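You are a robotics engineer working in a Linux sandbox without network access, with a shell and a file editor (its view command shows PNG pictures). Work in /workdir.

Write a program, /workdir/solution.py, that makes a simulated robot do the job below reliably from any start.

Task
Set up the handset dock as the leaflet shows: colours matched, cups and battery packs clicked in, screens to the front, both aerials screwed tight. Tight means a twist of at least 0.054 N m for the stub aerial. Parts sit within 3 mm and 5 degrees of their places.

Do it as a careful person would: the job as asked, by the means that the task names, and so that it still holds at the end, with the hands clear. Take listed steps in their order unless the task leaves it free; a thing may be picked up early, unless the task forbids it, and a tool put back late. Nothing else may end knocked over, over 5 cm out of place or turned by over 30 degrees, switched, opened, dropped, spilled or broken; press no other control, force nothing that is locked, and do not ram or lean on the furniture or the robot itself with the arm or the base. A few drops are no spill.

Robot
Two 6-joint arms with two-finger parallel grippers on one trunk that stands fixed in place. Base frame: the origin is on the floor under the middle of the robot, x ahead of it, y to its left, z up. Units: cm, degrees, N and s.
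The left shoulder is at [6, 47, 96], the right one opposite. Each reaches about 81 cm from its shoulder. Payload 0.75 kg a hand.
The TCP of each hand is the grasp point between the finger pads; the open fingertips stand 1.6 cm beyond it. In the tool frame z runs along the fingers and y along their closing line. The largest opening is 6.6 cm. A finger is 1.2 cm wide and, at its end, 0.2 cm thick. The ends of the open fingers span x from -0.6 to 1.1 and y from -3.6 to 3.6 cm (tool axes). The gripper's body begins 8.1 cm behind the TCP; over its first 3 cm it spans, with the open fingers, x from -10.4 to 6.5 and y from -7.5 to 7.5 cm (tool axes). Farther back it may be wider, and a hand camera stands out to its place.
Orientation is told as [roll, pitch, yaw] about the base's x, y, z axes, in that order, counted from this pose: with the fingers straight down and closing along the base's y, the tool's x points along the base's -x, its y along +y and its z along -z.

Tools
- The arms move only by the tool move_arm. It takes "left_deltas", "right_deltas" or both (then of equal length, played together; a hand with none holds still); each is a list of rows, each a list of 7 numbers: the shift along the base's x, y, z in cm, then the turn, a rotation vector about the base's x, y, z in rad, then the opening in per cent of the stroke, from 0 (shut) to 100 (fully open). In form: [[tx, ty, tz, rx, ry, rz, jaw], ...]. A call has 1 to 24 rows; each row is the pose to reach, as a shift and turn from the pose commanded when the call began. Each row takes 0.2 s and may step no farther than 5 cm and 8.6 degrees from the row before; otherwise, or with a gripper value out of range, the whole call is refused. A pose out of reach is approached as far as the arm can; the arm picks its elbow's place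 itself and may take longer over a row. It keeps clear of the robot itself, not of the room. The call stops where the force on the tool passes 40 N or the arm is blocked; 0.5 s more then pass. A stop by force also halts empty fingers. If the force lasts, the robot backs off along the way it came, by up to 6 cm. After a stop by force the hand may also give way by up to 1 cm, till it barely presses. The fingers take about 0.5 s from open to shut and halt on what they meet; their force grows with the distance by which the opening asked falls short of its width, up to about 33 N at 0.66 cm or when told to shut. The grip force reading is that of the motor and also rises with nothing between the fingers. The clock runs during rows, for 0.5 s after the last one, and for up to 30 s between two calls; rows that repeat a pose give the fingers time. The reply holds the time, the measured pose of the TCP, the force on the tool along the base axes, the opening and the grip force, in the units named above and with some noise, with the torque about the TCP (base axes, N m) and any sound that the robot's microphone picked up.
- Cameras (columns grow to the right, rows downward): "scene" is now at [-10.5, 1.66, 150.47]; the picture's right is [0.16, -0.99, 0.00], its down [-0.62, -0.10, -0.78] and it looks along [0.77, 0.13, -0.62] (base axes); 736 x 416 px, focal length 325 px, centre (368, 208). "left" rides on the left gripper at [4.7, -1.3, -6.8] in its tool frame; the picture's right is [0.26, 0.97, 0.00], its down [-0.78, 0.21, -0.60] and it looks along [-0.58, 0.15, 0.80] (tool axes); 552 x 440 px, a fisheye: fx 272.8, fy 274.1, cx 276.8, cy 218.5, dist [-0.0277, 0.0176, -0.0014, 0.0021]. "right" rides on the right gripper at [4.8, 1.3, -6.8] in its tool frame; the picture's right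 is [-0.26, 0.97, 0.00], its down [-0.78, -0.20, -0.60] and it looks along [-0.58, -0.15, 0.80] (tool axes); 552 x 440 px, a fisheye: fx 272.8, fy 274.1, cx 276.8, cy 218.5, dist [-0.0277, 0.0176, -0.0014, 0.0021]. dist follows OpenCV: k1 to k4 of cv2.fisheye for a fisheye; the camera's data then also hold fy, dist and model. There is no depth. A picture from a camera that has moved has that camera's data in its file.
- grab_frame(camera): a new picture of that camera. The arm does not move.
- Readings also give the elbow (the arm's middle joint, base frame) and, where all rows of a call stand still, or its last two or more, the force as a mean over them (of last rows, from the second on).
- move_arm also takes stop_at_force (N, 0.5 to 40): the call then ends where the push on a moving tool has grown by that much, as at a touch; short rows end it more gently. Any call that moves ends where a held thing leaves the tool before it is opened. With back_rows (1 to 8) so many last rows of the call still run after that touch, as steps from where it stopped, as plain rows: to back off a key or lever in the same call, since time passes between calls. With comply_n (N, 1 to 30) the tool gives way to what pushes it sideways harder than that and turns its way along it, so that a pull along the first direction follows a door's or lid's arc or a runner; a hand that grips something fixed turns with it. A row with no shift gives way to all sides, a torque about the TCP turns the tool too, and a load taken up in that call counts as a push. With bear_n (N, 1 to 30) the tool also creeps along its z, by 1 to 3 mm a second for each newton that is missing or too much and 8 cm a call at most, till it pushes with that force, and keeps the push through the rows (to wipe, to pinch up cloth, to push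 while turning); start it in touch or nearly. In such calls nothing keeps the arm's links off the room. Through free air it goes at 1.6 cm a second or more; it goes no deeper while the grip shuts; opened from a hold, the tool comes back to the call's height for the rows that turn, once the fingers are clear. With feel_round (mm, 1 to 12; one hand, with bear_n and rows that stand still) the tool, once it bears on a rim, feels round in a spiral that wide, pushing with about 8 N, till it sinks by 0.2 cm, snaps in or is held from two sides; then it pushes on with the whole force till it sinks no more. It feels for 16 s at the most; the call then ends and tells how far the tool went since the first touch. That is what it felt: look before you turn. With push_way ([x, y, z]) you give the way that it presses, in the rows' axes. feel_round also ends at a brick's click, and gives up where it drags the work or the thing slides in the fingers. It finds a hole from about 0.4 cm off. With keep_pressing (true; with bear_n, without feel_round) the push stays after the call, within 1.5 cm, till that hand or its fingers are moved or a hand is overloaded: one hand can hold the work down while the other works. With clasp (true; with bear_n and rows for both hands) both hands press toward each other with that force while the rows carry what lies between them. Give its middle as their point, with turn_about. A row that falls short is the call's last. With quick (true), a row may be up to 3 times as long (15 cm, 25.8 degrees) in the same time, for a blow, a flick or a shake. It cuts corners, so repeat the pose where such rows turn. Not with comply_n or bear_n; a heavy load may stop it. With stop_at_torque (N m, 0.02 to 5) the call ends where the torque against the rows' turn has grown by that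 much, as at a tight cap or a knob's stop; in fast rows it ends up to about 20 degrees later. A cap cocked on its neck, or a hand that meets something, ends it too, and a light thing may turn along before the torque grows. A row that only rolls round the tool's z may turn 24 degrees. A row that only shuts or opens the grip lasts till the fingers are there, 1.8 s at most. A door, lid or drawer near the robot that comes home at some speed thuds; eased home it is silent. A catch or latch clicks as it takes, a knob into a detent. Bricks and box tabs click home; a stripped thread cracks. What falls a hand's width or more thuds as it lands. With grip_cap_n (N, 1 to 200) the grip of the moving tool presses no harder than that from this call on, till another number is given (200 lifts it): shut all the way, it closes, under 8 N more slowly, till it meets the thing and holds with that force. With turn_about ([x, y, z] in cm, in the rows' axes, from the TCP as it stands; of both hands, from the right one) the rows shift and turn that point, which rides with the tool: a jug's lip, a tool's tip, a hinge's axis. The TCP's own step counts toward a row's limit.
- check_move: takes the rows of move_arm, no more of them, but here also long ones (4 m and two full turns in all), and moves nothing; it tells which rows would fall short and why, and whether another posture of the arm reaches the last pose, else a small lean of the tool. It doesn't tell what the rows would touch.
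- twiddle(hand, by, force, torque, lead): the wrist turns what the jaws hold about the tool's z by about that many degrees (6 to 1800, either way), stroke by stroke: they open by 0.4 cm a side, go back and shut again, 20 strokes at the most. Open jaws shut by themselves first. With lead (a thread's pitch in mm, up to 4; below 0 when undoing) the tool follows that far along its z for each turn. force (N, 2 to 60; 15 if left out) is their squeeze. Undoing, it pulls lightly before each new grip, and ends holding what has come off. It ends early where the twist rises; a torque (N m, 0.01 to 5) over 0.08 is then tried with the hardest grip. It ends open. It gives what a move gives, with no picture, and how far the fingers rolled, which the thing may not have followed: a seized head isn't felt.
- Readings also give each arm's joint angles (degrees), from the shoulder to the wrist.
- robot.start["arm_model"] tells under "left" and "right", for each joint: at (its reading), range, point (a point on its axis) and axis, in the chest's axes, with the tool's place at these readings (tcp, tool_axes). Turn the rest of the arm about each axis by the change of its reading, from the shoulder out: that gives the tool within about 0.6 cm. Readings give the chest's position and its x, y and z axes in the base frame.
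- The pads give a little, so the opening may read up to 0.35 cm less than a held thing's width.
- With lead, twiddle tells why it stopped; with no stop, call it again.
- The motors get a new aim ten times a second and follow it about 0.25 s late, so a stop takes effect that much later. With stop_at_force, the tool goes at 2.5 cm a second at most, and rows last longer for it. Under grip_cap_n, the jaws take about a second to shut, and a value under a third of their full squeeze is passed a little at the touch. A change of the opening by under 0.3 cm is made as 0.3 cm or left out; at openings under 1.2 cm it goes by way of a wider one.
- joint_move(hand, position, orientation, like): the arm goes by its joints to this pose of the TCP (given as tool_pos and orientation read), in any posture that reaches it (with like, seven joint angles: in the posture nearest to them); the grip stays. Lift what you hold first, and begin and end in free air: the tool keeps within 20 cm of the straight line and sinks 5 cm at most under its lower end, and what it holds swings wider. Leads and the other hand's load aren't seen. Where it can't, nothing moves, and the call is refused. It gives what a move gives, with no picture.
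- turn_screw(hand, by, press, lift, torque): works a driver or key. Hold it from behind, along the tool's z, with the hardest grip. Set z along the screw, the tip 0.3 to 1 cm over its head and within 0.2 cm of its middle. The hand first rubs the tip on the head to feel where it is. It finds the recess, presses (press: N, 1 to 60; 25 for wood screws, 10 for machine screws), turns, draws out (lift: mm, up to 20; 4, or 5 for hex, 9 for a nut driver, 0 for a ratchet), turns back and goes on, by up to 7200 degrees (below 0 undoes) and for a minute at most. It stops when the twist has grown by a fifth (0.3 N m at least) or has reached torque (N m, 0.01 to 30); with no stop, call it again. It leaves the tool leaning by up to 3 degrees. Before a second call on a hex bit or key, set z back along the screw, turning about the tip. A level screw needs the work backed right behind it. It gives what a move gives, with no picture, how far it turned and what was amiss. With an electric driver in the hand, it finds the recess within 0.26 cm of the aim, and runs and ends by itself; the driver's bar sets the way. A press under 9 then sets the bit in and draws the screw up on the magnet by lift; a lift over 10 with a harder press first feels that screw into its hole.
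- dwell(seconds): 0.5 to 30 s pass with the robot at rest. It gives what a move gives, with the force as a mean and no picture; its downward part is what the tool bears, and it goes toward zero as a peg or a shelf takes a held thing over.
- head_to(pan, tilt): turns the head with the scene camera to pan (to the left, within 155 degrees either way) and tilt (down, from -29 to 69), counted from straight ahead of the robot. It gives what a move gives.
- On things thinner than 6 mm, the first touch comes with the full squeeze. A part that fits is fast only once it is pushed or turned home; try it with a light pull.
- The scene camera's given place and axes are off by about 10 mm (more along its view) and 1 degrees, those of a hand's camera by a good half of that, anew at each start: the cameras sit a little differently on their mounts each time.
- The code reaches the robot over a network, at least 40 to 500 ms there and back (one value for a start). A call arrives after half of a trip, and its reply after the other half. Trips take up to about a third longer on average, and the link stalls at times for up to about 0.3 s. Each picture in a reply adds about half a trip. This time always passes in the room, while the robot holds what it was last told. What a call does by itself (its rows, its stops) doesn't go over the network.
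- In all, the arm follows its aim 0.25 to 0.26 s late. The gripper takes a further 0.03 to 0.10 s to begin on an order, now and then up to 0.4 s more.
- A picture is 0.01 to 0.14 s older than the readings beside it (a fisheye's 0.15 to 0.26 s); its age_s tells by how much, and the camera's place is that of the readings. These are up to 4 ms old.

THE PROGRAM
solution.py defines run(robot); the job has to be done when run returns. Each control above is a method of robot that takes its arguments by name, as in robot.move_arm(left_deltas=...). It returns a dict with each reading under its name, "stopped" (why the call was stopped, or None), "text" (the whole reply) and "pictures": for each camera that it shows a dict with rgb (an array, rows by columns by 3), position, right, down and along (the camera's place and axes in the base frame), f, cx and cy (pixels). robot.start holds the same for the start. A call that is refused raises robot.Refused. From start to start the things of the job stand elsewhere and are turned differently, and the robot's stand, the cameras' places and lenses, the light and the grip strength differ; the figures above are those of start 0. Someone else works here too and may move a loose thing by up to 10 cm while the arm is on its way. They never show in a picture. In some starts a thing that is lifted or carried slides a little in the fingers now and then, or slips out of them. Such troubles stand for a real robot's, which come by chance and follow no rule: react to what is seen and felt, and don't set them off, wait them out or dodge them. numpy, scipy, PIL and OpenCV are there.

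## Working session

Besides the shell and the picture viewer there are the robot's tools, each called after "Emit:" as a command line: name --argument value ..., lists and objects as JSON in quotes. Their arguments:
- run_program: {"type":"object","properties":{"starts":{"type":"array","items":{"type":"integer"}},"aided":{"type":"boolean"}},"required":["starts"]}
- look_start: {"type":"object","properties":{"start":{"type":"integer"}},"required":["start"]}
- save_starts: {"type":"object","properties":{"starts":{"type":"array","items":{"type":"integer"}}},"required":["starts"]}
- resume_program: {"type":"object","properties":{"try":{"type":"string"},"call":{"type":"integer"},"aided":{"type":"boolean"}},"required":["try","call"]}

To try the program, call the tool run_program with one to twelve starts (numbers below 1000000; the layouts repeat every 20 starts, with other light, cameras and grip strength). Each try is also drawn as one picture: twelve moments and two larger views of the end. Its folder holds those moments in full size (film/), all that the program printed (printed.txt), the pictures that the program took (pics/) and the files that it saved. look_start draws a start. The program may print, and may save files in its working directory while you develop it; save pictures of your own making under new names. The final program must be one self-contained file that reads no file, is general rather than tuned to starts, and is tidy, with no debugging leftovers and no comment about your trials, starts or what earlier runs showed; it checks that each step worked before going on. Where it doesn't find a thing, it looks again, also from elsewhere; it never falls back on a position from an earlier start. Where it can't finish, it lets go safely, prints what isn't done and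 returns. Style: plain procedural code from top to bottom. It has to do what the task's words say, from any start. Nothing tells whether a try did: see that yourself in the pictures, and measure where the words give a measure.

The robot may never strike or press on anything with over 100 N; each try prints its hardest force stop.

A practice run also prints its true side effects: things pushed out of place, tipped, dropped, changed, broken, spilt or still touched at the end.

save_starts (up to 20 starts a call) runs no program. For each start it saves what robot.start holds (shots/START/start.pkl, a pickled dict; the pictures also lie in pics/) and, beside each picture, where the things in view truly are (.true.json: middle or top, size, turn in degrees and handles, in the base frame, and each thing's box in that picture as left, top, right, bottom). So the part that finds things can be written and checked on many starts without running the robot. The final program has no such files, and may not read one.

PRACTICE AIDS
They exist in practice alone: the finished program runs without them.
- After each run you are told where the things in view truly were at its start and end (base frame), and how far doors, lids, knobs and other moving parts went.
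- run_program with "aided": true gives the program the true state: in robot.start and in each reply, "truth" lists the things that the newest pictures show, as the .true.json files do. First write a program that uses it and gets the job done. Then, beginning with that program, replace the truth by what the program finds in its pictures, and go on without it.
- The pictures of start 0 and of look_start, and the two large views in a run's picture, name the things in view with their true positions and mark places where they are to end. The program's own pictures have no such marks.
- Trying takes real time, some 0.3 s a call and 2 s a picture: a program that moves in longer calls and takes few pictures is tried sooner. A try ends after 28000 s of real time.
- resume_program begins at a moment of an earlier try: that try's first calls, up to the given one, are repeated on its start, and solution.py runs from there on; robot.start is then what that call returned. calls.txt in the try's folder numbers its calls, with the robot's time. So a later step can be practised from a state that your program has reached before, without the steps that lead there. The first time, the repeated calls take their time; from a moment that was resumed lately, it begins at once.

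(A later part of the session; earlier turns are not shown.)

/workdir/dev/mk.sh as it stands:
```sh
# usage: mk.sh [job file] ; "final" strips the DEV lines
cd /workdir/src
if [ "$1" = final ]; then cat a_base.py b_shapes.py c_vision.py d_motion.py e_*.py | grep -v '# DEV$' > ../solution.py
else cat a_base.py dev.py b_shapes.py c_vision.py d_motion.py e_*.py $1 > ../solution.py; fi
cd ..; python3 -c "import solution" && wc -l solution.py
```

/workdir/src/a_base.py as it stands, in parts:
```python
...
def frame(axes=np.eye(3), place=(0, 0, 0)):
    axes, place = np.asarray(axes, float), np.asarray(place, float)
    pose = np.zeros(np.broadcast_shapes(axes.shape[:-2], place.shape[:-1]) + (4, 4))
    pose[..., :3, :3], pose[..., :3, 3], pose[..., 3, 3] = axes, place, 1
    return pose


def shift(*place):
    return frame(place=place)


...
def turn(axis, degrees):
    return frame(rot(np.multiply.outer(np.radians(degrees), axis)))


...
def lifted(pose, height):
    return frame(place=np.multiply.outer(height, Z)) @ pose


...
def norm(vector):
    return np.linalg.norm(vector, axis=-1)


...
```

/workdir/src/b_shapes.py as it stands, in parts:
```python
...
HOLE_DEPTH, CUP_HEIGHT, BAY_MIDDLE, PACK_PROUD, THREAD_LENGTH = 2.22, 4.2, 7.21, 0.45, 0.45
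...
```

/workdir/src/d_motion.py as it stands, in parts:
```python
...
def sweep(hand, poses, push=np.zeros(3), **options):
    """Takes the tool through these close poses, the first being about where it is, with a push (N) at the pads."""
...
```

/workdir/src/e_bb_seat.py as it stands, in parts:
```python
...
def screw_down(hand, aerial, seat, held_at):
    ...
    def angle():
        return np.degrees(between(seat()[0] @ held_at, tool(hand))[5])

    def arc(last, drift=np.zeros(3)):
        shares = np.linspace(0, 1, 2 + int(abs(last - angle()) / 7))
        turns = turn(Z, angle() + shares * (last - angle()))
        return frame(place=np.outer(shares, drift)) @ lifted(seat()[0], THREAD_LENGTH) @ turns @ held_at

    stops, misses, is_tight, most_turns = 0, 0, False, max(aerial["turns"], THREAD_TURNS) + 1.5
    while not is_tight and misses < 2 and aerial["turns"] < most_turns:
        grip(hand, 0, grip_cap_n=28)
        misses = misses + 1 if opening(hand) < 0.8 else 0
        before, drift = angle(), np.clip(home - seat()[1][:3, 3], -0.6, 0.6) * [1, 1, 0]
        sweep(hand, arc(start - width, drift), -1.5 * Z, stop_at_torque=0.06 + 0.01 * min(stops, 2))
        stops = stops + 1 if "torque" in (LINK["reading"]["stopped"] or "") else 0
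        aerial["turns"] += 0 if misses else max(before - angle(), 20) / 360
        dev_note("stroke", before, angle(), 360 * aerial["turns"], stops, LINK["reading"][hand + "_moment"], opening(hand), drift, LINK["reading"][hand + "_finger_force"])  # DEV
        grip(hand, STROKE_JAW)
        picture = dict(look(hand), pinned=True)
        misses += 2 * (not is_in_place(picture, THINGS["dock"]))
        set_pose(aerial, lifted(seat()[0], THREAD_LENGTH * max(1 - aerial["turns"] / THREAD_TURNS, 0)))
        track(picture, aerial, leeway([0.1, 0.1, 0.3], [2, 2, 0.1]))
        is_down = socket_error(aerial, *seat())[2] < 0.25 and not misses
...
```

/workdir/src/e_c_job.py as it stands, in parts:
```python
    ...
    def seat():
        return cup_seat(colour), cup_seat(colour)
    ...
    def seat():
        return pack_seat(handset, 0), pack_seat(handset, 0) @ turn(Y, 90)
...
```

```bash
cd /workdir; python3 dev/creep.py 030_start149 0 45; python3 dev/creep.py 030_start153 0 32; python3 dev/creep.py 030_start141 1 22;  python3 dev/creep.py 030_start149 1 22
```

```text
aerial at [[ 0.46 -0.   -0.89  5.31]
 [ 0.   -1.    0.   -0.04]
 [-0.89 -0.   -0.46  3.68]
 [ 0.    0.    0.    1.  ]]
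grip point [ 0.17 -0.01  1.05] height 5.767335209765695
907 2 [ 4.08 15.03  9.48] y [0.85 0.53 0.  ] z [ 0.47 -0.76 -0.45] F [-3.  1.  6.] gap 1.05
      truth [ 4.1 14.9  8.2]
909 2 [ 4.08 15.01  9.52] y [0.85 0.53 0.  ] z [ 0.47 -0.76 -0.45] F [-4.  1.  5.] gap 1.05
910 6 [ 4.08 15.04  9.48] y [ 0.99 -0.13 -0.  ] z [-0.12 -0.89 -0.43] F [-14.   4.   7.] gap 1.05
911 2 [ 4.08 15.12  8.92] y [ 0.99 -0.14 -0.01] z [-0.13 -0.89 -0.44] F [-14.   3.   3.] gap 2.43
      truth [ 4.1 14.9  8.2]
913 9 [ 3.95 14.79  9.28] y [ 0.75  0.66 -0.  ] z [ 0.59 -0.68 -0.44] F [ 8. -3. -6.] gap 2.43
914 2 [ 4.02 14.85  9.3 ] y [0.75 0.66 0.  ] z [ 0.59 -0.67 -0.44] F [ 0. -0. -5.] gap 2.43
915 2 [ 4.1  14.97  9.23] y [0.75 0.66 0.01] z [ 0.6  -0.67 -0.45] F [ 2. -1. -2.] gap 1.08
916 8 [ 4.04 15.02  9.2 ] y [ 0.99 -0.14 -0.01] z [-0.13 -0.89 -0.43] F [-17.   4.   5.] gap 1.08
917 2 [ 4.1  15.03  8.94] y [ 0.99 -0.14 -0.01] z [-0.13 -0.89 -0.43] F [-14.   3.   3.] gap 2.37
      truth [ 4.1 14.9  8.2]
919 9 [ 4.01 14.83  9.35] y [0.75 0.66 0.  ] z [ 0.6  -0.67 -0.44] F [ 7. -3. -5.] gap 2.37
920 2 [ 4.02 14.97  9.38] y [0.75 0.66 0.  ] z [ 0.6  -0.67 -0.44] F [ 8. -4. -1.] gap 1.05
921 8 [ 3.88 14.95  9.34] y [ 0.99 -0.15 -0.01] z [-0.14 -0.89 -0.43] F [-19.   6.   6.] gap 1.05
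922 2 [ 4.07 15.03  8.94] y [ 0.99 -0.15 -0.01] z [-0.13 -0.89 -0.43] F [-15.   3.   3.] gap 2.46
      truth [ 3.9 15.   8.2]
924 9 [ 3.9  14.92  9.3 ] y [0.75 0.66 0.  ] z [ 0.6  -0.67 -0.44] F [ 8. -2. -6.] gap 2.46
925 2 [ 3.94 15.02  9.35] y [0.74 0.67 0.  ] z [ 0.6  -0.67 -0.44] F [ 8. -3. -2.] gap 1.05
926 8 [ 3.88 15.03  9.29] y [ 0.99 -0.15 -0.01] z [-0.14 -0.89 -0.43] F [-18.   6.   6.] gap 1.05
927 2 [ 4.08 15.02  8.86] y [ 0.99 -0.14 -0.01] z [-0.13 -0.89 -0.44] F [-14.   3.   4.] gap 2.37
      truth [ 3.9 15.   8.2]
929 9 [ 3.94 15.    9.39] y [0.75 0.67 0.  ] z [ 0.6  -0.67 -0.44] F [ 8. -2. -5.] gap 2.37
930 2 [ 3.92 15.01  9.43] y [0.74 0.67 0.  ] z [ 0.6  -0.67 -0.44] F [ 7. -2. -1.] gap 1.05
931 8 [ 3.8  15.    9.37] y [ 0.99 -0.15 -0.01] z [-0.14 -0.89 -0.43] F [-20.   7.   7.] gap 1.05
932 2 [ 4.01 15.03  8.89] y [ 0.99 -0.14 -0.01] z [-0.13 -0.89 -0.44] F [-15.   3.   4.] gap 2.34
      truth [ 3.8 15.   8.1]
934 9 [ 3.79 15.    9.26] y [0.74 0.67 0.  ] z [ 0.6  -0.67 -0.44] F [ 7. -2. -4.] gap 2.34
935 2 [ 3.79 15.08  9.25] y [0.74 0.67 0.  ] z [ 0.6  -0.66 -0.44] F [ 8. -3. -1.] gap 1.08
936 8 [ 3.84 15.08  9.2 ] y [ 0.99 -0.14 -0.01] z [-0.13 -0.89 -0.43] F [-20.   7.   6.] gap 1.08
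937 2 [ 4.21 15.11  8.93] y [ 0.99 -0.13 -0.01] z [-0.12 -0.89 -0.44] F [-11.   3.   3.] gap 2.37
      truth [ 3.8 15.   8.1]
939 9 [ 3.87 14.97  9.24] y [0.74 0.67 0.  ] z [ 0.6  -0.67 -0.44] F [ 8. -2. -5.] gap 2.37
940 2 [ 3.84 15.05  9.28] y [0.74 0.67 0.  ] z [ 0.6  -0.66 -0.44] F [ 8. -4. -2.] gap 1.05
941 8 [ 3.87 15.04  9.25] y [ 0.99 -0.14 -0.01] z [-0.13 -0.89 -0.43] F [-20.   6.   6.] gap 1.05
942 2 [ 4.1  15.02  8.87] y [ 0.99 -0.13 -0.01] z [-0.12 -0.89 -0.44] F [-14.   3.   4.] gap 2.37
      truth [ 3.9 15.1  8.1]
944 9 [ 3.84 14.94  9.3 ] y [0.75 0.66 0.  ] z [ 0.6  -0.67 -0.44] F [ 8. -2. -5.] gap 2.37
945 2 [ 3.87 15.02  9.39] y [0.75 0.67 0.  ] z [ 0.6  -0.67 -0.44] F [ 7. -3. -6.] gap 2.37
946 2 [ 3.91 15.09  9.41] y [0.74 0.67 0.  ] z [ 0.6  -0.67 -0.44] F [ 8. -5. -2.] gap 1.05
947 8 [ 3.82 15.06  9.36] y [ 0.99 -0.14 -0.01] z [-0.13 -0.89 -0.43] F [-21.   8.   8.] gap 1.05
948 2 [ 4.13 15.06  8.92] y [ 0.99 -0.14 -0.  ] z [-0.12 -0.89 -0.44] F [-15.   4.   4.] gap 2.37
      truth [ 3.8 15.1  8.1]
950 9 [ 3.87 14.99  9.35] y [0.75 0.66 0.  ] z [ 0.6  -0.67 -0.44] F [ 9. -3. -6.] gap 2.37
951 2 [ 3.88 15.09  9.39] y [0.74 0.67 0.  ] z [ 0.6  -0.67 -0.44] F [ 7. -2. -1.] gap 1.05
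952 8 [ 3.82 15.06  9.32] y [ 0.99 -0.14 -0.01] z [-0.13 -0.89 -0.43] F [-21.   7.   8.] gap 1.05
953 2 [ 4.14 15.03  8.95] y [ 0.99 -0.14 -0.  ] z [-0.13 -0.89 -0.44] F [-15.   4.   4.] gap 2.46
aerial at [[-0.8   0.   -0.6   3.54]
 [-0.    1.    0.01 -0.01]
 [ 0.6   0.01 -0.8   5.86]
 [ 0.    0.    0.    1.  ]]
grip point [0.01 0.05 1.15] height 5.889336549479114
738 2 [ 4.42 14.75  9.47] y [0.99 0.14 0.01] z [ 0.09 -0.6  -0.8 ] F [-0.  0.  6.] gap 1.04
      truth [ 4.3 14.8  8.2]
740 2 [ 4.4  14.74  9.5 ] y [0.99 0.14 0.01] z [ 0.09 -0.6  -0.8 ] F [-1.  0.  6.] gap 1.04
741 8 [ 4.34 14.75  9.55] y [ 0.74 -0.67  0.  ] z [-0.42 -0.47 -0.77] F [-14.   8.   3.] gap 1.04
742 2 [ 4.51 14.74  9.26] y [ 0.73 -0.68  0.01] z [-0.42 -0.46 -0.78] F [-15.   7.   1.] gap 2.44
      truth [ 4.4 14.8  8.2]
744 13 [ 4.46 14.75  9.52] y [0.89 0.46 0.01] z [ 0.3  -0.55 -0.78] F [ 8. -4. -4.] gap 2.44
745 2 [ 4.41 14.85  9.49] y [0.89 0.46 0.01] z [ 0.3  -0.55 -0.78] F [ 7. -4. -1.] gap 1.04
746 12 [ 4.41 14.73  9.63] y [ 0.74 -0.68  0.01] z [-0.43 -0.47 -0.77] F [-15.   8.   4.] gap 1.04
747 2 [ 4.51 14.81  9.2 ] y [ 0.73 -0.68  0.  ] z [-0.42 -0.46 -0.78] F [-11.   6.   2.] gap 2.44
      truth [ 4.3 14.8  8.2]
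749 13 [ 4.41 14.73  9.62] y [0.89 0.46 0.01] z [ 0.29 -0.56 -0.78] F [ 8. -4. -4.] gap 2.44
750 2 [ 4.34 14.84  9.48] y [0.89 0.46 0.01] z [ 0.29 -0.55 -0.78] F [ 6. -3. -2.] gap 1.04
751 16 [ 4.17 14.78  9.44] y [ 0.73 -0.69 -0.  ] z [-0.44 -0.46 -0.77] F [-16.   8.   3.] gap 1.04
752 2 [ 4.43 14.61  9.17] y [ 0.73 -0.68  0.  ] z [-0.43 -0.47 -0.78] F [1. 0. 2.] gap 2.44
      truth [ 4.2 14.9  8.2]
754 13 [ 4.4  14.79  9.52] y [0.89 0.47 0.01] z [ 0.3  -0.55 -0.78] F [ 7. -3. -4.] gap 2.44
755 2 [ 4.42 14.79  9.51] y [0.88 0.47 0.01] z [ 0.3  -0.55 -0.78] F [ 7. -3. -4.] gap 2.44
756 2 [ 4.3  14.8   9.61] y [0.88 0.47 0.01] z [ 0.3  -0.55 -0.78] F [ 8. -3. -4.] gap 2.44
757 2 [ 4.28 14.77  9.64] y [0.88 0.47 0.01] z [ 0.3  -0.55 -0.78] F [ 8. -4. -1.] gap 1.04
758 12 [ 3.92 14.77  9.56] y [ 0.73 -0.68 -0.  ] z [-0.44 -0.47 -0.77] F [-17.  11.   5.] gap 1.04
759 2 [ 4.29 14.61  9.12] y [ 0.74 -0.68  0.01] z [-0.42 -0.47 -0.77] F [-2.  1.  2.] gap 2.44
      truth [ 4.  14.9  8.1]
761 13 [ 3.99 14.9   9.44] y [0.89 0.46 0.01] z [ 0.3  -0.55 -0.78] F [ 8. -4. -4.] gap 2.44
762 2 [ 4.02 15.04  9.37] y [0.88 0.47 0.01] z [ 0.3  -0.55 -0.78] F [ 7. -3. -1.] gap 1.04
763 12 [ 3.96 15.01  9.33] y [ 0.74 -0.67 -0.01] z [-0.43 -0.47 -0.77] F [-17.  11.   3.] gap 1.04
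764 2 [ 4.39 14.86  9.22] y [ 0.74 -0.67  0.  ] z [-0.42 -0.47 -0.77] F [-12.   6.   1.] gap 2.44
      truth [ 3.9 14.9  8.1]
766 13 [ 3.9  14.87  9.53] y [0.88 0.47 0.01] z [ 0.3  -0.55 -0.78] F [ 7. -3. -4.] gap 2.44
767 2 [ 3.93 14.96  9.53] y [0.88 0.48 0.01] z [ 0.31 -0.55 -0.78] F [ 6. -4. -2.] gap 1.04
768 12 [ 3.73 14.88  9.47] y [ 0.74 -0.68 -0.01] z [-0.44 -0.47 -0.77] F [-20.  13.   6.] gap 1.04
769 2 [ 4.29 14.69  9.31] y [ 0.74 -0.67  0.  ] z [-0.42 -0.47 -0.77] F [-15.   8.   2.] gap 2.44
      truth [ 3.8 15.   8.1]
771 13 [ 3.85 14.97  9.49] y [0.88 0.48 0.01] z [ 0.31 -0.55 -0.78] F [ 7. -3. -4.] gap 2.44
aerial at [[ 0.97 -0.   -0.23  1.74]
 [-0.   -1.   -0.    0.02]
 [-0.23  0.   -0.97  6.56]
 [ 0.    0.    0.    1.  ]]
grip point [0.42 0.01 0.95] height 5.759980544940162
868 2 [  4.56 -13.95   9.58] y [-0.2  -0.98  0.  ] z [-0.22  0.04 -0.97] F [-11.  -6.   4.] gap 1.02
      truth [  4.4 -13.9   8.2]
870 2 [  4.6  -13.94   9.61] y [-0.2  -0.98  0.  ] z [-0.22  0.04 -0.97] F [-11.  -6.   4.] gap 1.02
871 15 [  4.37 -14.02   9.58] y [-0.96  0.28 -0.  ] z [ 0.06  0.2  -0.98] F [ 7.  2. -0.] gap 1.02
872 2 [  4.46 -13.94   9.59] y [-0.96  0.29 -0.  ] z [ 0.07  0.2  -0.98] F [ 7.  2. -1.] gap 2.42
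      truth [  4.4 -13.9   8.2]
874 18 [  4.39 -13.78   9.6 ] y [ 0.14 -0.99 -0.  ] z [-0.21 -0.03 -0.98] F [-6. -3.  1.] gap 2.42
875 2 [  4.5  -13.87   9.6 ] y [ 0.14 -0.99 -0.  ] z [-0.21 -0.03 -0.98] F [-4. -3.  1.] gap 1.05
876 18 [  4.4  -13.89   9.55] y [-0.96  0.28 -0.01] z [ 0.07  0.2  -0.98] F [9. 3. 0.] gap 1.05
877 2 [  4.53 -13.87   9.57] y [-0.96  0.29 -0.01] z [ 0.07  0.2  -0.98] F [ 9.  3. -1.] gap 2.36
      truth [  4.4 -13.9   8.2]
879 18 [  4.37 -13.79   9.64] y [ 0.14 -0.99 -0.  ] z [-0.21 -0.03 -0.98] F [-11.  -6.   0.] gap 2.36
880 2 [  4.36 -13.87   9.64] y [ 0.15 -0.99  0.  ] z [-0.21 -0.04 -0.98] F [-11.  -6.   0.] gap 1.05
881 18 [  4.43 -13.79   9.63] y [-0.96  0.29 -0.01] z [ 0.07  0.2  -0.98] F [ 8.  3. -0.] gap 1.05
882 2 [  4.4  -13.85   9.59] y [-0.96  0.29 -0.01] z [ 0.07  0.2  -0.98] F [ 6.  2. -1.] gap 2.45
      truth [  4.4 -13.9   8.1]
884 18 [  4.35 -13.85   9.57] y [ 0.14 -0.99  0.  ] z [-0.21 -0.03 -0.98] F [-9. -5.  0.] gap 2.45
885 2 [  4.4  -13.86   9.58] y [ 0.15 -0.99  0.  ] z [-0.21 -0.03 -0.98] F [-2. -1.  3.] gap 1.02
886 18 [  4.46 -13.8    9.55] y [-0.96  0.28 -0.01] z [ 0.06  0.2  -0.98] F [ 9.  2. -1.] gap 1.05
887 2 [  4.48 -13.9    9.53] y [-0.96  0.28 -0.01] z [ 0.07  0.2  -0.98] F [ 9.  4. -2.] gap 2.45
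      truth [  4.4 -13.9   8.1]
889 18 [  4.51 -13.87   9.65] y [ 0.14 -0.99 -0.  ] z [-0.21 -0.03 -0.98] F [-11.  -7.   0.] gap 2.45
890 2 [  4.47 -13.87   9.66] y [ 0.15 -0.99  0.  ] z [-0.21 -0.04 -0.98] F [-8. -4.  2.] gap 1.02
891 18 [  4.42 -13.84   9.63] y [-0.96  0.28 -0.01] z [ 0.07  0.2  -0.98] F [10.  4. -1.] gap 1.05
aerial at [[-0.7  -0.   -0.71  4.36]
 [-0.    1.   -0.   -0.01]
 [ 0.71 -0.   -0.7   5.16]
 [ 0.    0.    0.    1.  ]]
grip point [ 0.17 -0.03  1.03] height 5.883350721090593
1129 2 [  4.56 -13.94   9.61] y [-0.99  0.14  0.  ] z [ 0.1   0.71 -0.7 ] F [5. 0. 7.] gap 1.02
      truth [  4.5 -14.    8.2]
1131 2 [  4.55 -13.94   9.63] y [-0.99  0.14  0.  ] z [ 0.1   0.71 -0.7 ] F [5. 1. 6.] gap 1.02
1132 6 [  4.57 -13.89   9.66] y [-0.74  0.68 -0.  ] z [ 0.49  0.53 -0.7 ] F [ 6.  1. -1.] gap 1.02
1133 2 [  4.55 -13.84   9.7 ] y [-0.74  0.68  0.  ] z [ 0.48  0.53 -0.7 ] F [-1.  0.  1.] gap 2.43
      truth [  4.5 -14.    8.2]
1135 8 [  4.61 -13.99   9.84] y [-1.   -0.04 -0.  ] z [-0.03  0.72 -0.7 ] F [-13.  -5.   0.] gap 2.43
1136 2 [  4.55 -14.02   9.82] y [-1.   -0.04 -0.  ] z [-0.03  0.72 -0.7 ] F [-12.  -5.   2.] gap 1.05
1137 7 [  4.6  -13.95   9.84] y [-0.74  0.67  0.01] z [ 0.48  0.53 -0.7 ] F [ 3. -1.  1.] gap 1.05
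1138 2 [  4.7  -13.83   9.88] y [-0.73  0.68 -0.  ] z [ 0.49  0.53 -0.69] F [ 7.  2. -2.] gap 2.43
      truth [  4.6 -14.    8.2]
1140 8 [  4.68 -13.97   9.82] y [-1.   -0.04  0.  ] z [-0.03  0.72 -0.7 ] F [-15.  -5.   1.] gap 2.43
1141 2 [  4.64 -14.01   9.8 ] y [-1.   -0.05  0.  ] z [-0.03  0.72 -0.7 ] F [-10.  -4.   2.] gap 1.05
1142 7 [  4.65 -13.92   9.81] y [-0.74  0.68  0.  ] z [ 0.48  0.53 -0.7 ] F [ 7.  2. -0.] gap 1.05
1143 2 [  4.61 -13.87   9.85] y [-0.74  0.68  0.  ] z [ 0.48  0.53 -0.69] F [-2.  0.  1.] gap 2.46
      truth [  4.7 -14.    8.2]
1145 8 [  4.77 -14.09   9.75] y [-1.   -0.04 -0.  ] z [-0.03  0.72 -0.7 ] F [-16.  -4.   2.] gap 2.46
1146 2 [  4.78 -14.     9.73] y [-1.   -0.04 -0.  ] z [-0.03  0.72 -0.7 ] F [ 6.  1. -0.] gap 2.46
1147 2 [  4.65 -14.02   9.78] y [-1.   -0.04  0.  ] z [-0.03  0.72 -0.7 ] F [4. 0. 2.] gap 1.05
1148 7 [  4.63 -13.94   9.81] y [-0.74  0.68  0.  ] z [ 0.48  0.53 -0.7 ] F [ 8.  3. -1.] gap 1.05
1149 2 [  4.61 -13.89   9.84] y [-0.74  0.68  0.  ] z [ 0.48  0.53 -0.69] F [-1. -0.  1.] gap 2.43
      truth [  4.7 -13.9   8.2]
1151 8 [  4.65 -14.02   9.6 ] y [-1.   -0.04  0.  ] z [-0.03  0.72 -0.7 ] F [-14.  -5.   2.] gap 2.43
1152 2 [  4.65 -14.06   9.56] y [-1.   -0.04  0.  ] z [-0.03  0.72 -0.7 ] F [-8. -3.  1.] gap 1.05
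```

```bash
cd /workdir; cat src/e_a_plan.py
```

```text
# ---------------------------------------------------------------- planning grasps

# For each kind: closing axis, width, the point between the pads, how far the fingertips reach past it, and a cost.
GRIPS = dict(
    handset=[(Y, 5.2, (0, 0, z), 0.7, 0.06 * abs(z - 6.5)) for z in (3, 5, 7, 9, 11)],
    cup=[(X, 3.8, (0, y, 2.2), 0.6, 0.3 * abs(y)) for y in (-1.5, 0, 1.5)] + [(X, 3.8, (0, 0, 2.1), 0.1, 0.7)]
    + [(Z, 4.2, (0, y, 2.1), 0.5, 0.7) for y in (-2.85, 2.85)] + [(Y, 6.2, (0, 0, 2.1), 0.6, 1.5)],
    pack=[(Y, 4.2, (1.55, 0, z), 0.65, 0.3 * abs(z)) for z in (-1.5, 0, 1.5)]
    + [(Y, 4.2, (1.15, 0, z), 0.15, 1.0) for z in (-1.5, 1.5)],
    stylus=[(Y, 0.98, (0, 0, 9.0), 0.7, 0.1), (Y, 0.74, (0, 0, 6.8), 0.7, 0.03),
            (Y, 0.74, (0, 0, 5), 0.7, 0), (Y, 0.74, (0, 0, 6), 0.1, 0.7)],
    aerial=[(Y, 1.08, (0, 0, z), 0.7, 0.04 * abs(z - 6)) for z in (7.6, 6)] + [(Y, 1.08, (0, 0, 5.5), 0.2, 0.7)])

STROKE_JAW = 2.4


def grasps_of(thing):
    """Tool poses in the thing's axes, with the widths, the openings to come with, and the costs."""
    poses, widths, costs = [], [], []
    for closing, width, point, past, cost in GRIPS[thing["kind"]]:
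        for side in (closing, -closing):
            along = np.roll(closing, 1)
            axes = turn(closing, np.arange(0, 360, 15)) @ frame(np.c_[np.cross(side, along), side, along])
            poses += list(shift(*point) @ axes @ shift(-PAD[0], 0, past - FINGER[0, 0]))
            widths, costs = widths + [width] * len(axes), costs + [cost] * len(axes)
    poses, widths = np.array(poses), np.array(widths)
    jaws = np.minimum(widths + 2.4, WIDEST)
    own = hand_room(where(thing) @ poses, jaws,
                    [other for other in placed() if other is thing or rides_on(other, thing["name"])])
    keep = own > 0.25
    return dict(pose=poses[keep], width=widths[keep], jaw=jaws[keep], cost=(costs + (1 - own) ** 2)[keep])


def spins_of(thing):
    """The turns that leave the thing looking the same."""
    return turn(Z, np.arange(0, 360, 15 if thing["is_rod"] else 360))


def hover_height(thing, poses, tools):
    """How far above these tool poses the fingertips, and the thing in them, are clear of what they work on."""
    top = apply(poses, corners(thing))[..., 2].max(-1)
    return np.maximum(top - apply(tools, FINGER[0, 0] * Z)[..., 2] + 1.5, 4.5)


def rate(hand, thing, tools, jaws, heights, straightest=35):
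    """What it costs the hand to work on the thing at these tool poses and come from so far above them."""
    cost = np.full(len(tools), np.inf)
    index = np.flatnonzero(tools[:, 2, 2] < 0.2)
    cost[index] = strain(joints_for(hand, tools[index]), straightest) + 0.15 * (1 + tools[index, 2, 2])
    index = np.flatnonzero(np.isfinite(cost))
    cost[index] += 0.3 * strain(joints_for(hand, lifted(tools[index], heights[index])), 26)
    index = np.flatnonzero(np.isfinite(cost))
    others = [other for other in placed() if other is not thing and not rides_on(other, thing["name"])]
    for some in np.array_split(index, 1 + len(index) // 3000):
        space = hand_room(tools[some], jaws[some], others, KEEP_OUT)
        cost[some] += np.where(space > 0.2, 2 * (1 - space) ** 2, np.inf)
    return cost


def rate_grasps(hand, thing, poses, grasps):
    """For each pose of the thing and each grasp, the least cost, and the pose spun so as to have it."""
    spun = poses[:, None, None] @ spins_of(thing)[:, None]
    tools = spun @ grasps["pose"]
    shape = tools.shape[:3]
    cost = rate(hand, thing, tools.reshape(-1, 4, 4), np.broadcast_to(grasps["jaw"], shape).ravel(),
                hover_height(thing, spun, tools).ravel()).reshape(shape)
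    return cost.min(1), spun[np.arange(len(poses))[:, None], cost.argmin(1), 0]


def free_arcs(hand, aerial, pose, grasps):
    """For each grasp, the widest arc (degrees) that the hand can turn the aerial: its anticlockwise end and width."""
    tools = pose @ turn(Z, np.arange(0, 360, 5))[:, None] @ grasps["pose"]
    count = tools.size // 16
    costs = rate(hand, aerial, tools.reshape(-1, 4, 4), np.full(count, STROKE_JAW), np.full(count, 4.5))
    free = costs.reshape(72, -1) < 1.6
    runs = np.zeros((144, free.shape[1]), int)
    for k, row in enumerate([*free, *free]):
        runs[k] = row * (runs[k - 1] + 1)
    return 5 * runs.argmax(0), 5 * np.clip(runs.max(0) - 1, 0, 24)


def view_cost(hand, grasps):
    """What it costs to aim a rod's end, which the hand's camera has to see past the fingertips."""
    end, tips = (point - ARM[hand]["mount"][:3, 3] for point in (inv(grasps["pose"])[:, :3, 3], FINGER[0, 0] * Z))
    clear = np.degrees(np.arctan2(end[:, 0], end[:, 2]) - np.arctan2(tips[0], tips[2]))
    return np.where(clear < 9, 5, 0.012 * np.abs(clear - 22))


def free_stations(thing):
    """Poses in which the thing could be set down on the board for a new grasp, and their costs."""
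    poses, costs = [], []
    for up, cost in RESTS[thing["kind"]]:
        if cost is not None:
            yaws = [0] if thing["is_rod"] and up is Z else np.arange(0, 360, 30)
            some = resting(thing, up, grid([-12.5, 0], np.arange(-36, 37, 6.0), yaws))
            keep = (ground_height(apply(some, corners(thing)) * 1.02) == 0).all(1) & (thing_room(thing, some, 2.2) >= 1)
            poses += list(some[keep])
            costs += [cost] * keep.sum()
    return np.array(poses).reshape(-1, 4, 4), np.array(costs)


def plan(thing, goal):
    """The first move on the cheapest way to bring the thing to the goal, setting it down for new grasps if need be.

    Returns the hand, the grasp, the poses to take it from and to, and whether that is the goal; or None.
    """
    grasps = grasps_of(thing)
    poses, rest_costs = np.array([where(thing), goal]), np.zeros(2)
    for with_stations in (False, True):
        if with_stations:
            poses, rest_costs = (np.concatenate(pair) for pair in zip((poses, rest_costs), free_stations(thing)))
        costs, spun = (np.stack(column, 1)
                       for column in zip(*[rate_grasps(hand, thing, poses, grasps) for hand in HANDS]))
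        costs = costs + grasps["cost"] / 2
        for pose in thing["failed"]:
            costs[:2] += 0.6 * (norm((grasps["pose"] - pose).reshape(-1, 16)) < 0.5)
        costs[1] = 1.5 * costs[1] + 0.8 * grasps["cost"] + 0.4 * (1 + (goal @ grasps["pose"])[:, 2, 2])
        for side, hand in enumerate(HANDS if thing["is_rod"] else ()):
            costs[1, side] += view_cost(hand, grasps)
            if thing["kind"] == "aerial":
                end, width = free_arcs(hand, thing, goal, grasps)
                costs[1, side] += 90 / (width + 1)
                spun[1, side] = goal @ turn(Z, end - 0.2 * width)
        to_go = np.full(len(poses), np.inf)
        to_go[1] = 0
        for _ in range(3 * with_stations):
            onward = (costs + to_go[:, None, None]).min(0)
            to_go[2:] = (costs[2:] + onward).min((1, 2)) + 1.5 + rest_costs[2:]
        total = costs[0] + costs + (to_go + 0.01 * norm(poses[:, :3, 3] - poses[0, :3, 3]))[:, None, None]
        if total.min() < 2:
            break
    if not np.isfinite(total.min()):
        return None
    stop, side, k = np.unravel_index(total.argmin(), total.shape)
    grasp = {key: value[k] for key, value in grasps.items()}
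    dev_note("plan", thing["name"], HANDS[side], "total", total.min(), "pick", costs[0, side, k], "place", costs[stop, side, k], "to", apply(poses[stop], thing["middle"]), poses[stop][2, :3], "grasp", apply(grasp["pose"], PAD), "dir", (spun[0, side, k] @ grasp["pose"])[:3, 2], (spun[stop, side, k] @ grasp["pose"])[:3, 2], np.degrees(joints_for(HANDS[side], spun[stop, side, k] @ grasp["pose"])).round())  # DEV
    return HANDS[side], grasp, spun[0, side, k], spun[stop, side, k], stop == 1


def plan_pinch(handset):
    """How to pinch the standing handset with its pack, or None.

    Returns the hand, its poses (in the handset's axes) to come down in and to pinch in, and the height to come from.
    Where the arm is too short for a square pinch, it comes down askew and the handset leans towards it in its cup.
    """
    leans = np.array([(0, pitch) for pitch in range(-20, 21, 5)] + [(7, pitch) for pitch in (-5, -2.5, 0, 2.5)])
    rolls = np.arange(-60, 61, 2.5)
    variant, y, z, roll, flip = grid(np.arange(len(leans)), [-0.7, 0, 0.7], [0, 0.3, 0.6, 1.3], rolls, [-90, 90]).T
    lean, pitch = leans[variant.astype(int)].T
    poses = turn(Y, -lean) @ frame(place=np.c_[np.full(len(y), 0.5), y, BAY_MIDDLE + z]) @ turn(X, roll)
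    poses = poses @ turn(Y, pitch) @ turn(Z, flip) @ frame(STRAIGHT_DOWN) @ shift(*-PAD)
    tools, jaws = where(handset) @ poses, np.full(len(poses), WIDEST)
    own, heights = hand_room(tools, jaws, [handset] + riders(handset)), hover_height(handset, where(handset), tools)
    can_enter, can_pinch = (own > 0.25) & (lean == 0), (z < 1) & (np.abs(pitch) <= 5)
    to_enter = np.where(can_enter, 0.5 * (pitch / 20) ** 2 + 0.1 * np.hypot(y, z) + (1 - own) ** 2, np.inf)
    to_pinch = np.where(can_pinch, (pitch / 4) ** 2 + 0.5 * (lean / 7) ** 2 + 2 * y ** 2 + 4 * z ** 2, np.inf)
    to_enter, to_pinch = (np.reshape([cost + rate(hand, handset, tools, jaws, above, 31) for hand in HANDS],
                                     (2, -1, 2 * len(rolls)))
                          for cost, above in ((to_enter, heights), (to_pinch, 0 * heights)))
    total = to_enter.min(1) + to_pinch.min(1)
    side, k = np.unravel_index(total.argmin(), total.shape)
    entry, last = (k + total.shape[1] * cost[side, :, k].argmin() for cost in (to_enter, to_pinch))
    dev_note("pinch", handset["name"], HANDS[side], total.min(), "entry", pitch[entry], y[entry], z[entry], "pinch", lean[last], pitch[last], y[last], z[last], "roll", roll[k], np.degrees(joints_for(HANDS[side], np.array([lifted(tools[entry], heights[entry]), tools[entry], tools[last]]))[:, 2]).round())  # DEV
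    return (HANDS[side], poses[entry], poses[last], heights[entry]) if np.isfinite(total.min()) else None
```

```bash
cd /workdir; cat > dev/twist.py <<'EOF'
import sys, pickle, re, glob, numpy as np
sys.path.insert(0, '/workdir')
import solution as S
np.set_printoptions(suppress=True, linewidth=220, precision=2)
def load(p):
    f = open(p, 'rb'); out = []
    try:
        while True: out.append(pickle.load(f))
    except EOFError: return out
for run in sorted(sum([glob.glob(f'/workdir/runs/{b}_*') for b in sys.argv[1:]], [])):
    log = open(f'{run}/log.txt').read().splitlines()
    calls = {c['n']: c for c in load(f'{run}/calls.pkl')}
    groups = []
    for l in log:
        if '] arc ' in l: groups.append([])
        m = re.match(r'\[(\d+).*\] stroke (\S+) (\S+) (\S+) (\d+) .* (\S+)$', l)
        if m:
            c = calls[int(m[1])]
            lever = -(c['tool'][:3, :3] @ S.PAD) / 100
            groups[-1].append((float(m[4]), int(m[5]), c['M'][2] + np.cross(lever, c['F'])[2], np.degrees(np.arccos(-c['tool'][2, 2])), float(m[6])))
    for g in groups:
        g = np.array(g)
        if len(g) < 8: continue
        free = g[(g[:, 0] < 1430) & (g[:, 1] == 0)][-6:]
        past = g[(g[:, 0] > 1455) & (g[:, 1] == 0)]
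        print(run[-12:], 'tilt %2.0f' % g[:, 3].mean(), 'grip %.0f' % np.median(g[:, 4]), 'free %.2f +-%.2f' % (free[:, 2].mean(), free[:, 2].std()), 'rise', past[:, 2] - free[:, 2].mean(), 'stops', ''.join(str(int(s)) for s in g[g[:, 0] > 1430, 1]))
EOF
python3 dev/twist.py 027 029 030; grep -il "crack\|strip" runs/*/log.txt runs/*/printed.txt | head
```

```text
/027_start61 tilt 50 grip 25 free 0.31 +-0.03 rise [0.13 0.15 0.08 0.12 0.06 0.09 0.08 0.1  0.12 0.17 0.08 0.11 0.11 0.11] stops 012001010000100010100
/027_start61 tilt 15 grip 26 free 0.09 +-0.03 rise [] stops 123
/027_start62 tilt 15 grip 25 free 0.13 +-0.01 rise [] stops 123
/027_start62 tilt 13 grip 25 free 0.11 +-0.02 rise [0.04] stops 0123
/027_start64 tilt 15 grip 29 free 0.11 +-0.02 rise [] stops 123
/027_start64 tilt 14 grip 29 free 0.07 +-0.02 rise [] stops 123
/027_start65 tilt 15 grip 27 free 0.12 +-0.02 rise [] stops 123
/027_start65 tilt 34 grip 27 free 0.06 +-0.05 rise [] stops 123
/027_start70 tilt 16 grip 24 free 0.12 +-0.03 rise [] stops 123
/027_start70 tilt 31 grip 24 free 0.09 +-0.04 rise [] stops 123
/027_start71 tilt 65 grip 25 free 0.16 +-0.03 rise [0.11 0.08 0.05 0.12 0.09 0.08 0.05 0.14 0.09 0.09 0.1  0.12 0.08 0.16 0.13 0.11 0.06 0.08 0.13 0.13 0.16 0.08] stops 0000000000000000000000
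/027_start71 tilt 30 grip 25 free 0.09 +-0.01 rise [0.09 0.04 0.05 0.04 0.01 0.04 0.03 0.03 0.04 0.03 0.13] stops 01010101000100120101201
/027_start73 tilt 32 grip 25 free 0.28 +-0.03 rise [0.1  0.13 0.08 0.09 0.1 ] stops 010120120120123
/027_start73 tilt 15 grip 25 free 0.05 +-0.01 rise [] stops 123
/027_start74 tilt 78 grip 25 free 0.22 +-0.02 rise [0.01 0.05 0.06 0.11 0.12 0.04 0.06 0.08 0.04 0.1  0.05 0.04 0.08 0.04 0.04 0.05 0.06 0.04 0.03 0.07 0.02 0.04] stops 00000000000000000000000
/027_start74 tilt 31 grip 25 free 0.09 +-0.01 rise [0.06 0.11 0.07 0.09 0.1  0.08 0.05 0.05 0.06 0.02 0.1  0.04 0.09 0.11 0.05 0.08 0.06] stops 0000000000000100000
/027_start75 tilt 14 grip 25 free 0.10 +-0.02 rise [] stops 123
/027_start75 tilt 32 grip 24 free 0.06 +-0.02 rise [] stops 123
/027_start76 tilt 15 grip 25 free 0.13 +-0.02 rise [0.01 0.06] stops 120120123
/027_start76 tilt 28 grip 25 free 0.05 +-0.02 rise [0.08 0.07] stops 1200123
/027_start79 tilt 15 grip 25 free 0.12 +-0.02 rise [] stops 123
/027_start79 tilt 14 grip 24 free 0.09 +-0.01 rise [] stops 123
029_start120 tilt 50 grip 26 free 0.13 +-0.04 rise [0.09 0.11 0.07 0.13 0.18 0.21 0.11] stops 000012010010
029_start120 tilt 45 grip 27 free 0.09 +-0.02 rise [0.07 0.04 0.11 0.09 0.11] stops 0120000123
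029_start122 tilt 15 grip 24 free 0.14 +-0.01 rise [] stops 123
029_start122 tilt 90 grip 24 free 0.10 +-0.03 rise [-0.12 -0.2  -0.12  0.04  0.05 -0.13 -0.2  -0.22 -0.12  0.02  0.01] stops 0100000001000
029_start123 tilt 15 grip 31 free 0.10 +-0.02 rise [] stops 123
029_start123 tilt 14 grip 31 free 0.08 +-0.02 rise [] stops 123
029_start126 tilt 31 grip 25 free 0.22 +-0.03 rise [0.13] stops 120123
029_start126 tilt 14 grip 25 free 0.06 +-0.02 rise [0.15] stops 0123
029_start127 tilt 64 grip 25 free 0.19 +-0.02 rise [0.12 0.08 0.01 0.07 0.07 0.12 0.01 0.08 0.04 0.09] stops 0000000000
029_start127 tilt 29 grip 25 free 0.10 +-0.02 rise [] stops 123
029_start128 tilt 15 grip 25 free 0.11 +-0.01 rise [0.09 0.11] stops 120120123
029_start128 tilt 30 grip 25 free 0.07 +-0.02 rise [] stops 234
029_start129 tilt 48 grip 25 free 0.17 +-0.04 rise [0.1  0.04] stops 01200123
029_start129 tilt 46 grip 27 free 0.10 +-0.02 rise [0.09] stops 0123
029_start131 tilt 62 grip 25 free 0.19 +-0.03 rise [0.07 0.06 0.08 0.11 0.09 0.14 0.06 0.05 0.12 0.13 0.12] stops 000000000000
029_start131 tilt 29 grip 24 free 0.09 +-0.02 rise [0.13 0.1  0.09] stops 012000123
029_start132 tilt 32 grip 25 free 0.20 +-0.06 rise [0.17 0.18 0.13 0.14 0.14 0.13] stops 1201001000
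029_start132 tilt 12 grip 25 free 0.07 +-0.01 rise [] stops 123
029_start134 tilt 75 grip 25 free 0.23 +-0.02 rise [0.02 0.02 0.05 0.1  0.12 0.08 0.09 0.09 0.07 0.06 0.08] stops 000000000000
029_start134 tilt 32 grip 24 free 0.08 +-0.02 rise [0.14 0.11 0.12 0.11 0.12 0.13 0.09] stops 1000010100
029_start137 tilt 47 grip 25 free 0.27 +-0.01 rise [0.1] stops 00123
029_start137 tilt 14 grip 25 free 0.10 +-0.01 rise [0.07 0.11] stops 1201201
029_start138 tilt 14 grip 25 free 0.13 +-0.03 rise [] stops 123
029_start138 tilt 16 grip 25 free 0.10 +-0.03 rise [] stops 123
030_start122 tilt 17 grip 25 free 0.13 +-0.02 rise [] stops 123
030_start122 tilt 15 grip 25 free 0.11 +-0.01 rise [] stops 123
030_start141 tilt 51 grip 24 free 0.35 +-0.01 rise [0.03 0.09 0.06 0.03 0.05 0.05 0.07 0.06 0.08] stops 000000000
030_start141 tilt 12 grip 25 free 0.09 +-0.02 rise [0.1] stops 0123
030_start144 tilt 16 grip 31 free 0.12 +-0.01 rise [] stops 123
030_start144 tilt 15 grip 31 free 0.08 +-0.03 rise [] stops 123
030_start145 tilt 14 grip 25 free 0.13 +-0.02 rise [] stops 123
030_start145 tilt 31 grip 26 free 0.05 +-0.02 rise [] stops 123
030_start149 tilt 64 grip 24 free 0.17 +-0.03 rise [0.11 0.06 0.03 0.03 0.04 0.07 0.07 0.07] stops 000000000
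030_start149 tilt 46 grip 24 free 0.13 +-0.02 rise [0.1  0.08 0.15] stops 001010123
030_start150 tilt 16 grip 24 free 0.12 +-0.02 rise [] stops 0123
030_start150 tilt 29 grip 25 free 0.08 +-0.02 rise [0.11] stops 120123
030_start153 tilt 40 grip 25 free 0.21 +-0.02 rise [0.13 0.11 0.08 0.16 0.21] stops 001201200
030_start153 tilt 13 grip 24 free 0.05 +-0.01 rise [] stops 123
030_start155 tilt 16 grip 25 free 0.12 +-0.02 rise [] stops 123
030_start155 tilt 30 grip 26 free 0.07 +-0.02 rise [] stops 123
030_start156 tilt 14 grip 26 free 0.13 +-0.04 rise [] stops 123
030_start156 tilt 28 grip 26 free 0.06 +-0.02 rise [0.11] stops 10123
030_start159 tilt 16 grip 25 free 0.11 +-0.02 rise [] stops 123
030_start159 tilt 12 grip 25 free 0.10 +-0.02 rise [] stops 123
```

```bash
cd /workdir; python3 - <<'EOF'
p='src/e_bb_seat.py'
s=open(p).read()
old='''    def arc(last, drift=np.zeros(3)):
        shares = np.linspace(0, 1, 2 + int(abs(last - angle()) / 7))
        turns = turn(Z, angle() + shares * (last - angle()))
        return frame(place=np.outer(shares, drift)) @ lifted(seat()[0], THREAD_LENGTH) @ turns @ held_at

'''
new='''    def arc(last, pace=7):
        turns = turn(Z, np.linspace(angle(), last, 2 + int(abs(last - angle()) / pace)))
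        return lifted(seat()[0], THREAD_LENGTH) @ turns @ held_at

    # A leaning hand swings its wrist far round the aerial: it goes slowly, lest the trailing arm drag the dock along.
    slowly = 2.2 / max(norm(held_at[:2, 2]), 0.32)
'''
assert old in s
s=s.replace(old,new)
old='''        sweep(hand, arc(start - width, drift), -1.5 * Z, stop_at_torque=0.06 + 0.01 * min(stops, 2))
'''
new='''        sweep(hand, shift(*drift) @ arc(start - width, slowly), -1.5 * Z, stop_at_torque=0.06 + 0.01 * min(stops, 2))
'''
assert old in s
s=s.replace(old,new)
old='np.clip(home - seat()[1][:3, 3], -0.6, 0.6) * [1, 1, 0]'
new='np.clip(home - seat()[1][:3, 3], -1, 1) * [0.5, 0.5, 0]'
assert old in s
s=s.replace(old,new)
open(p,'w').write(s)
EOF
sh dev/mk.sh
```

```text
2326 solution.py
```

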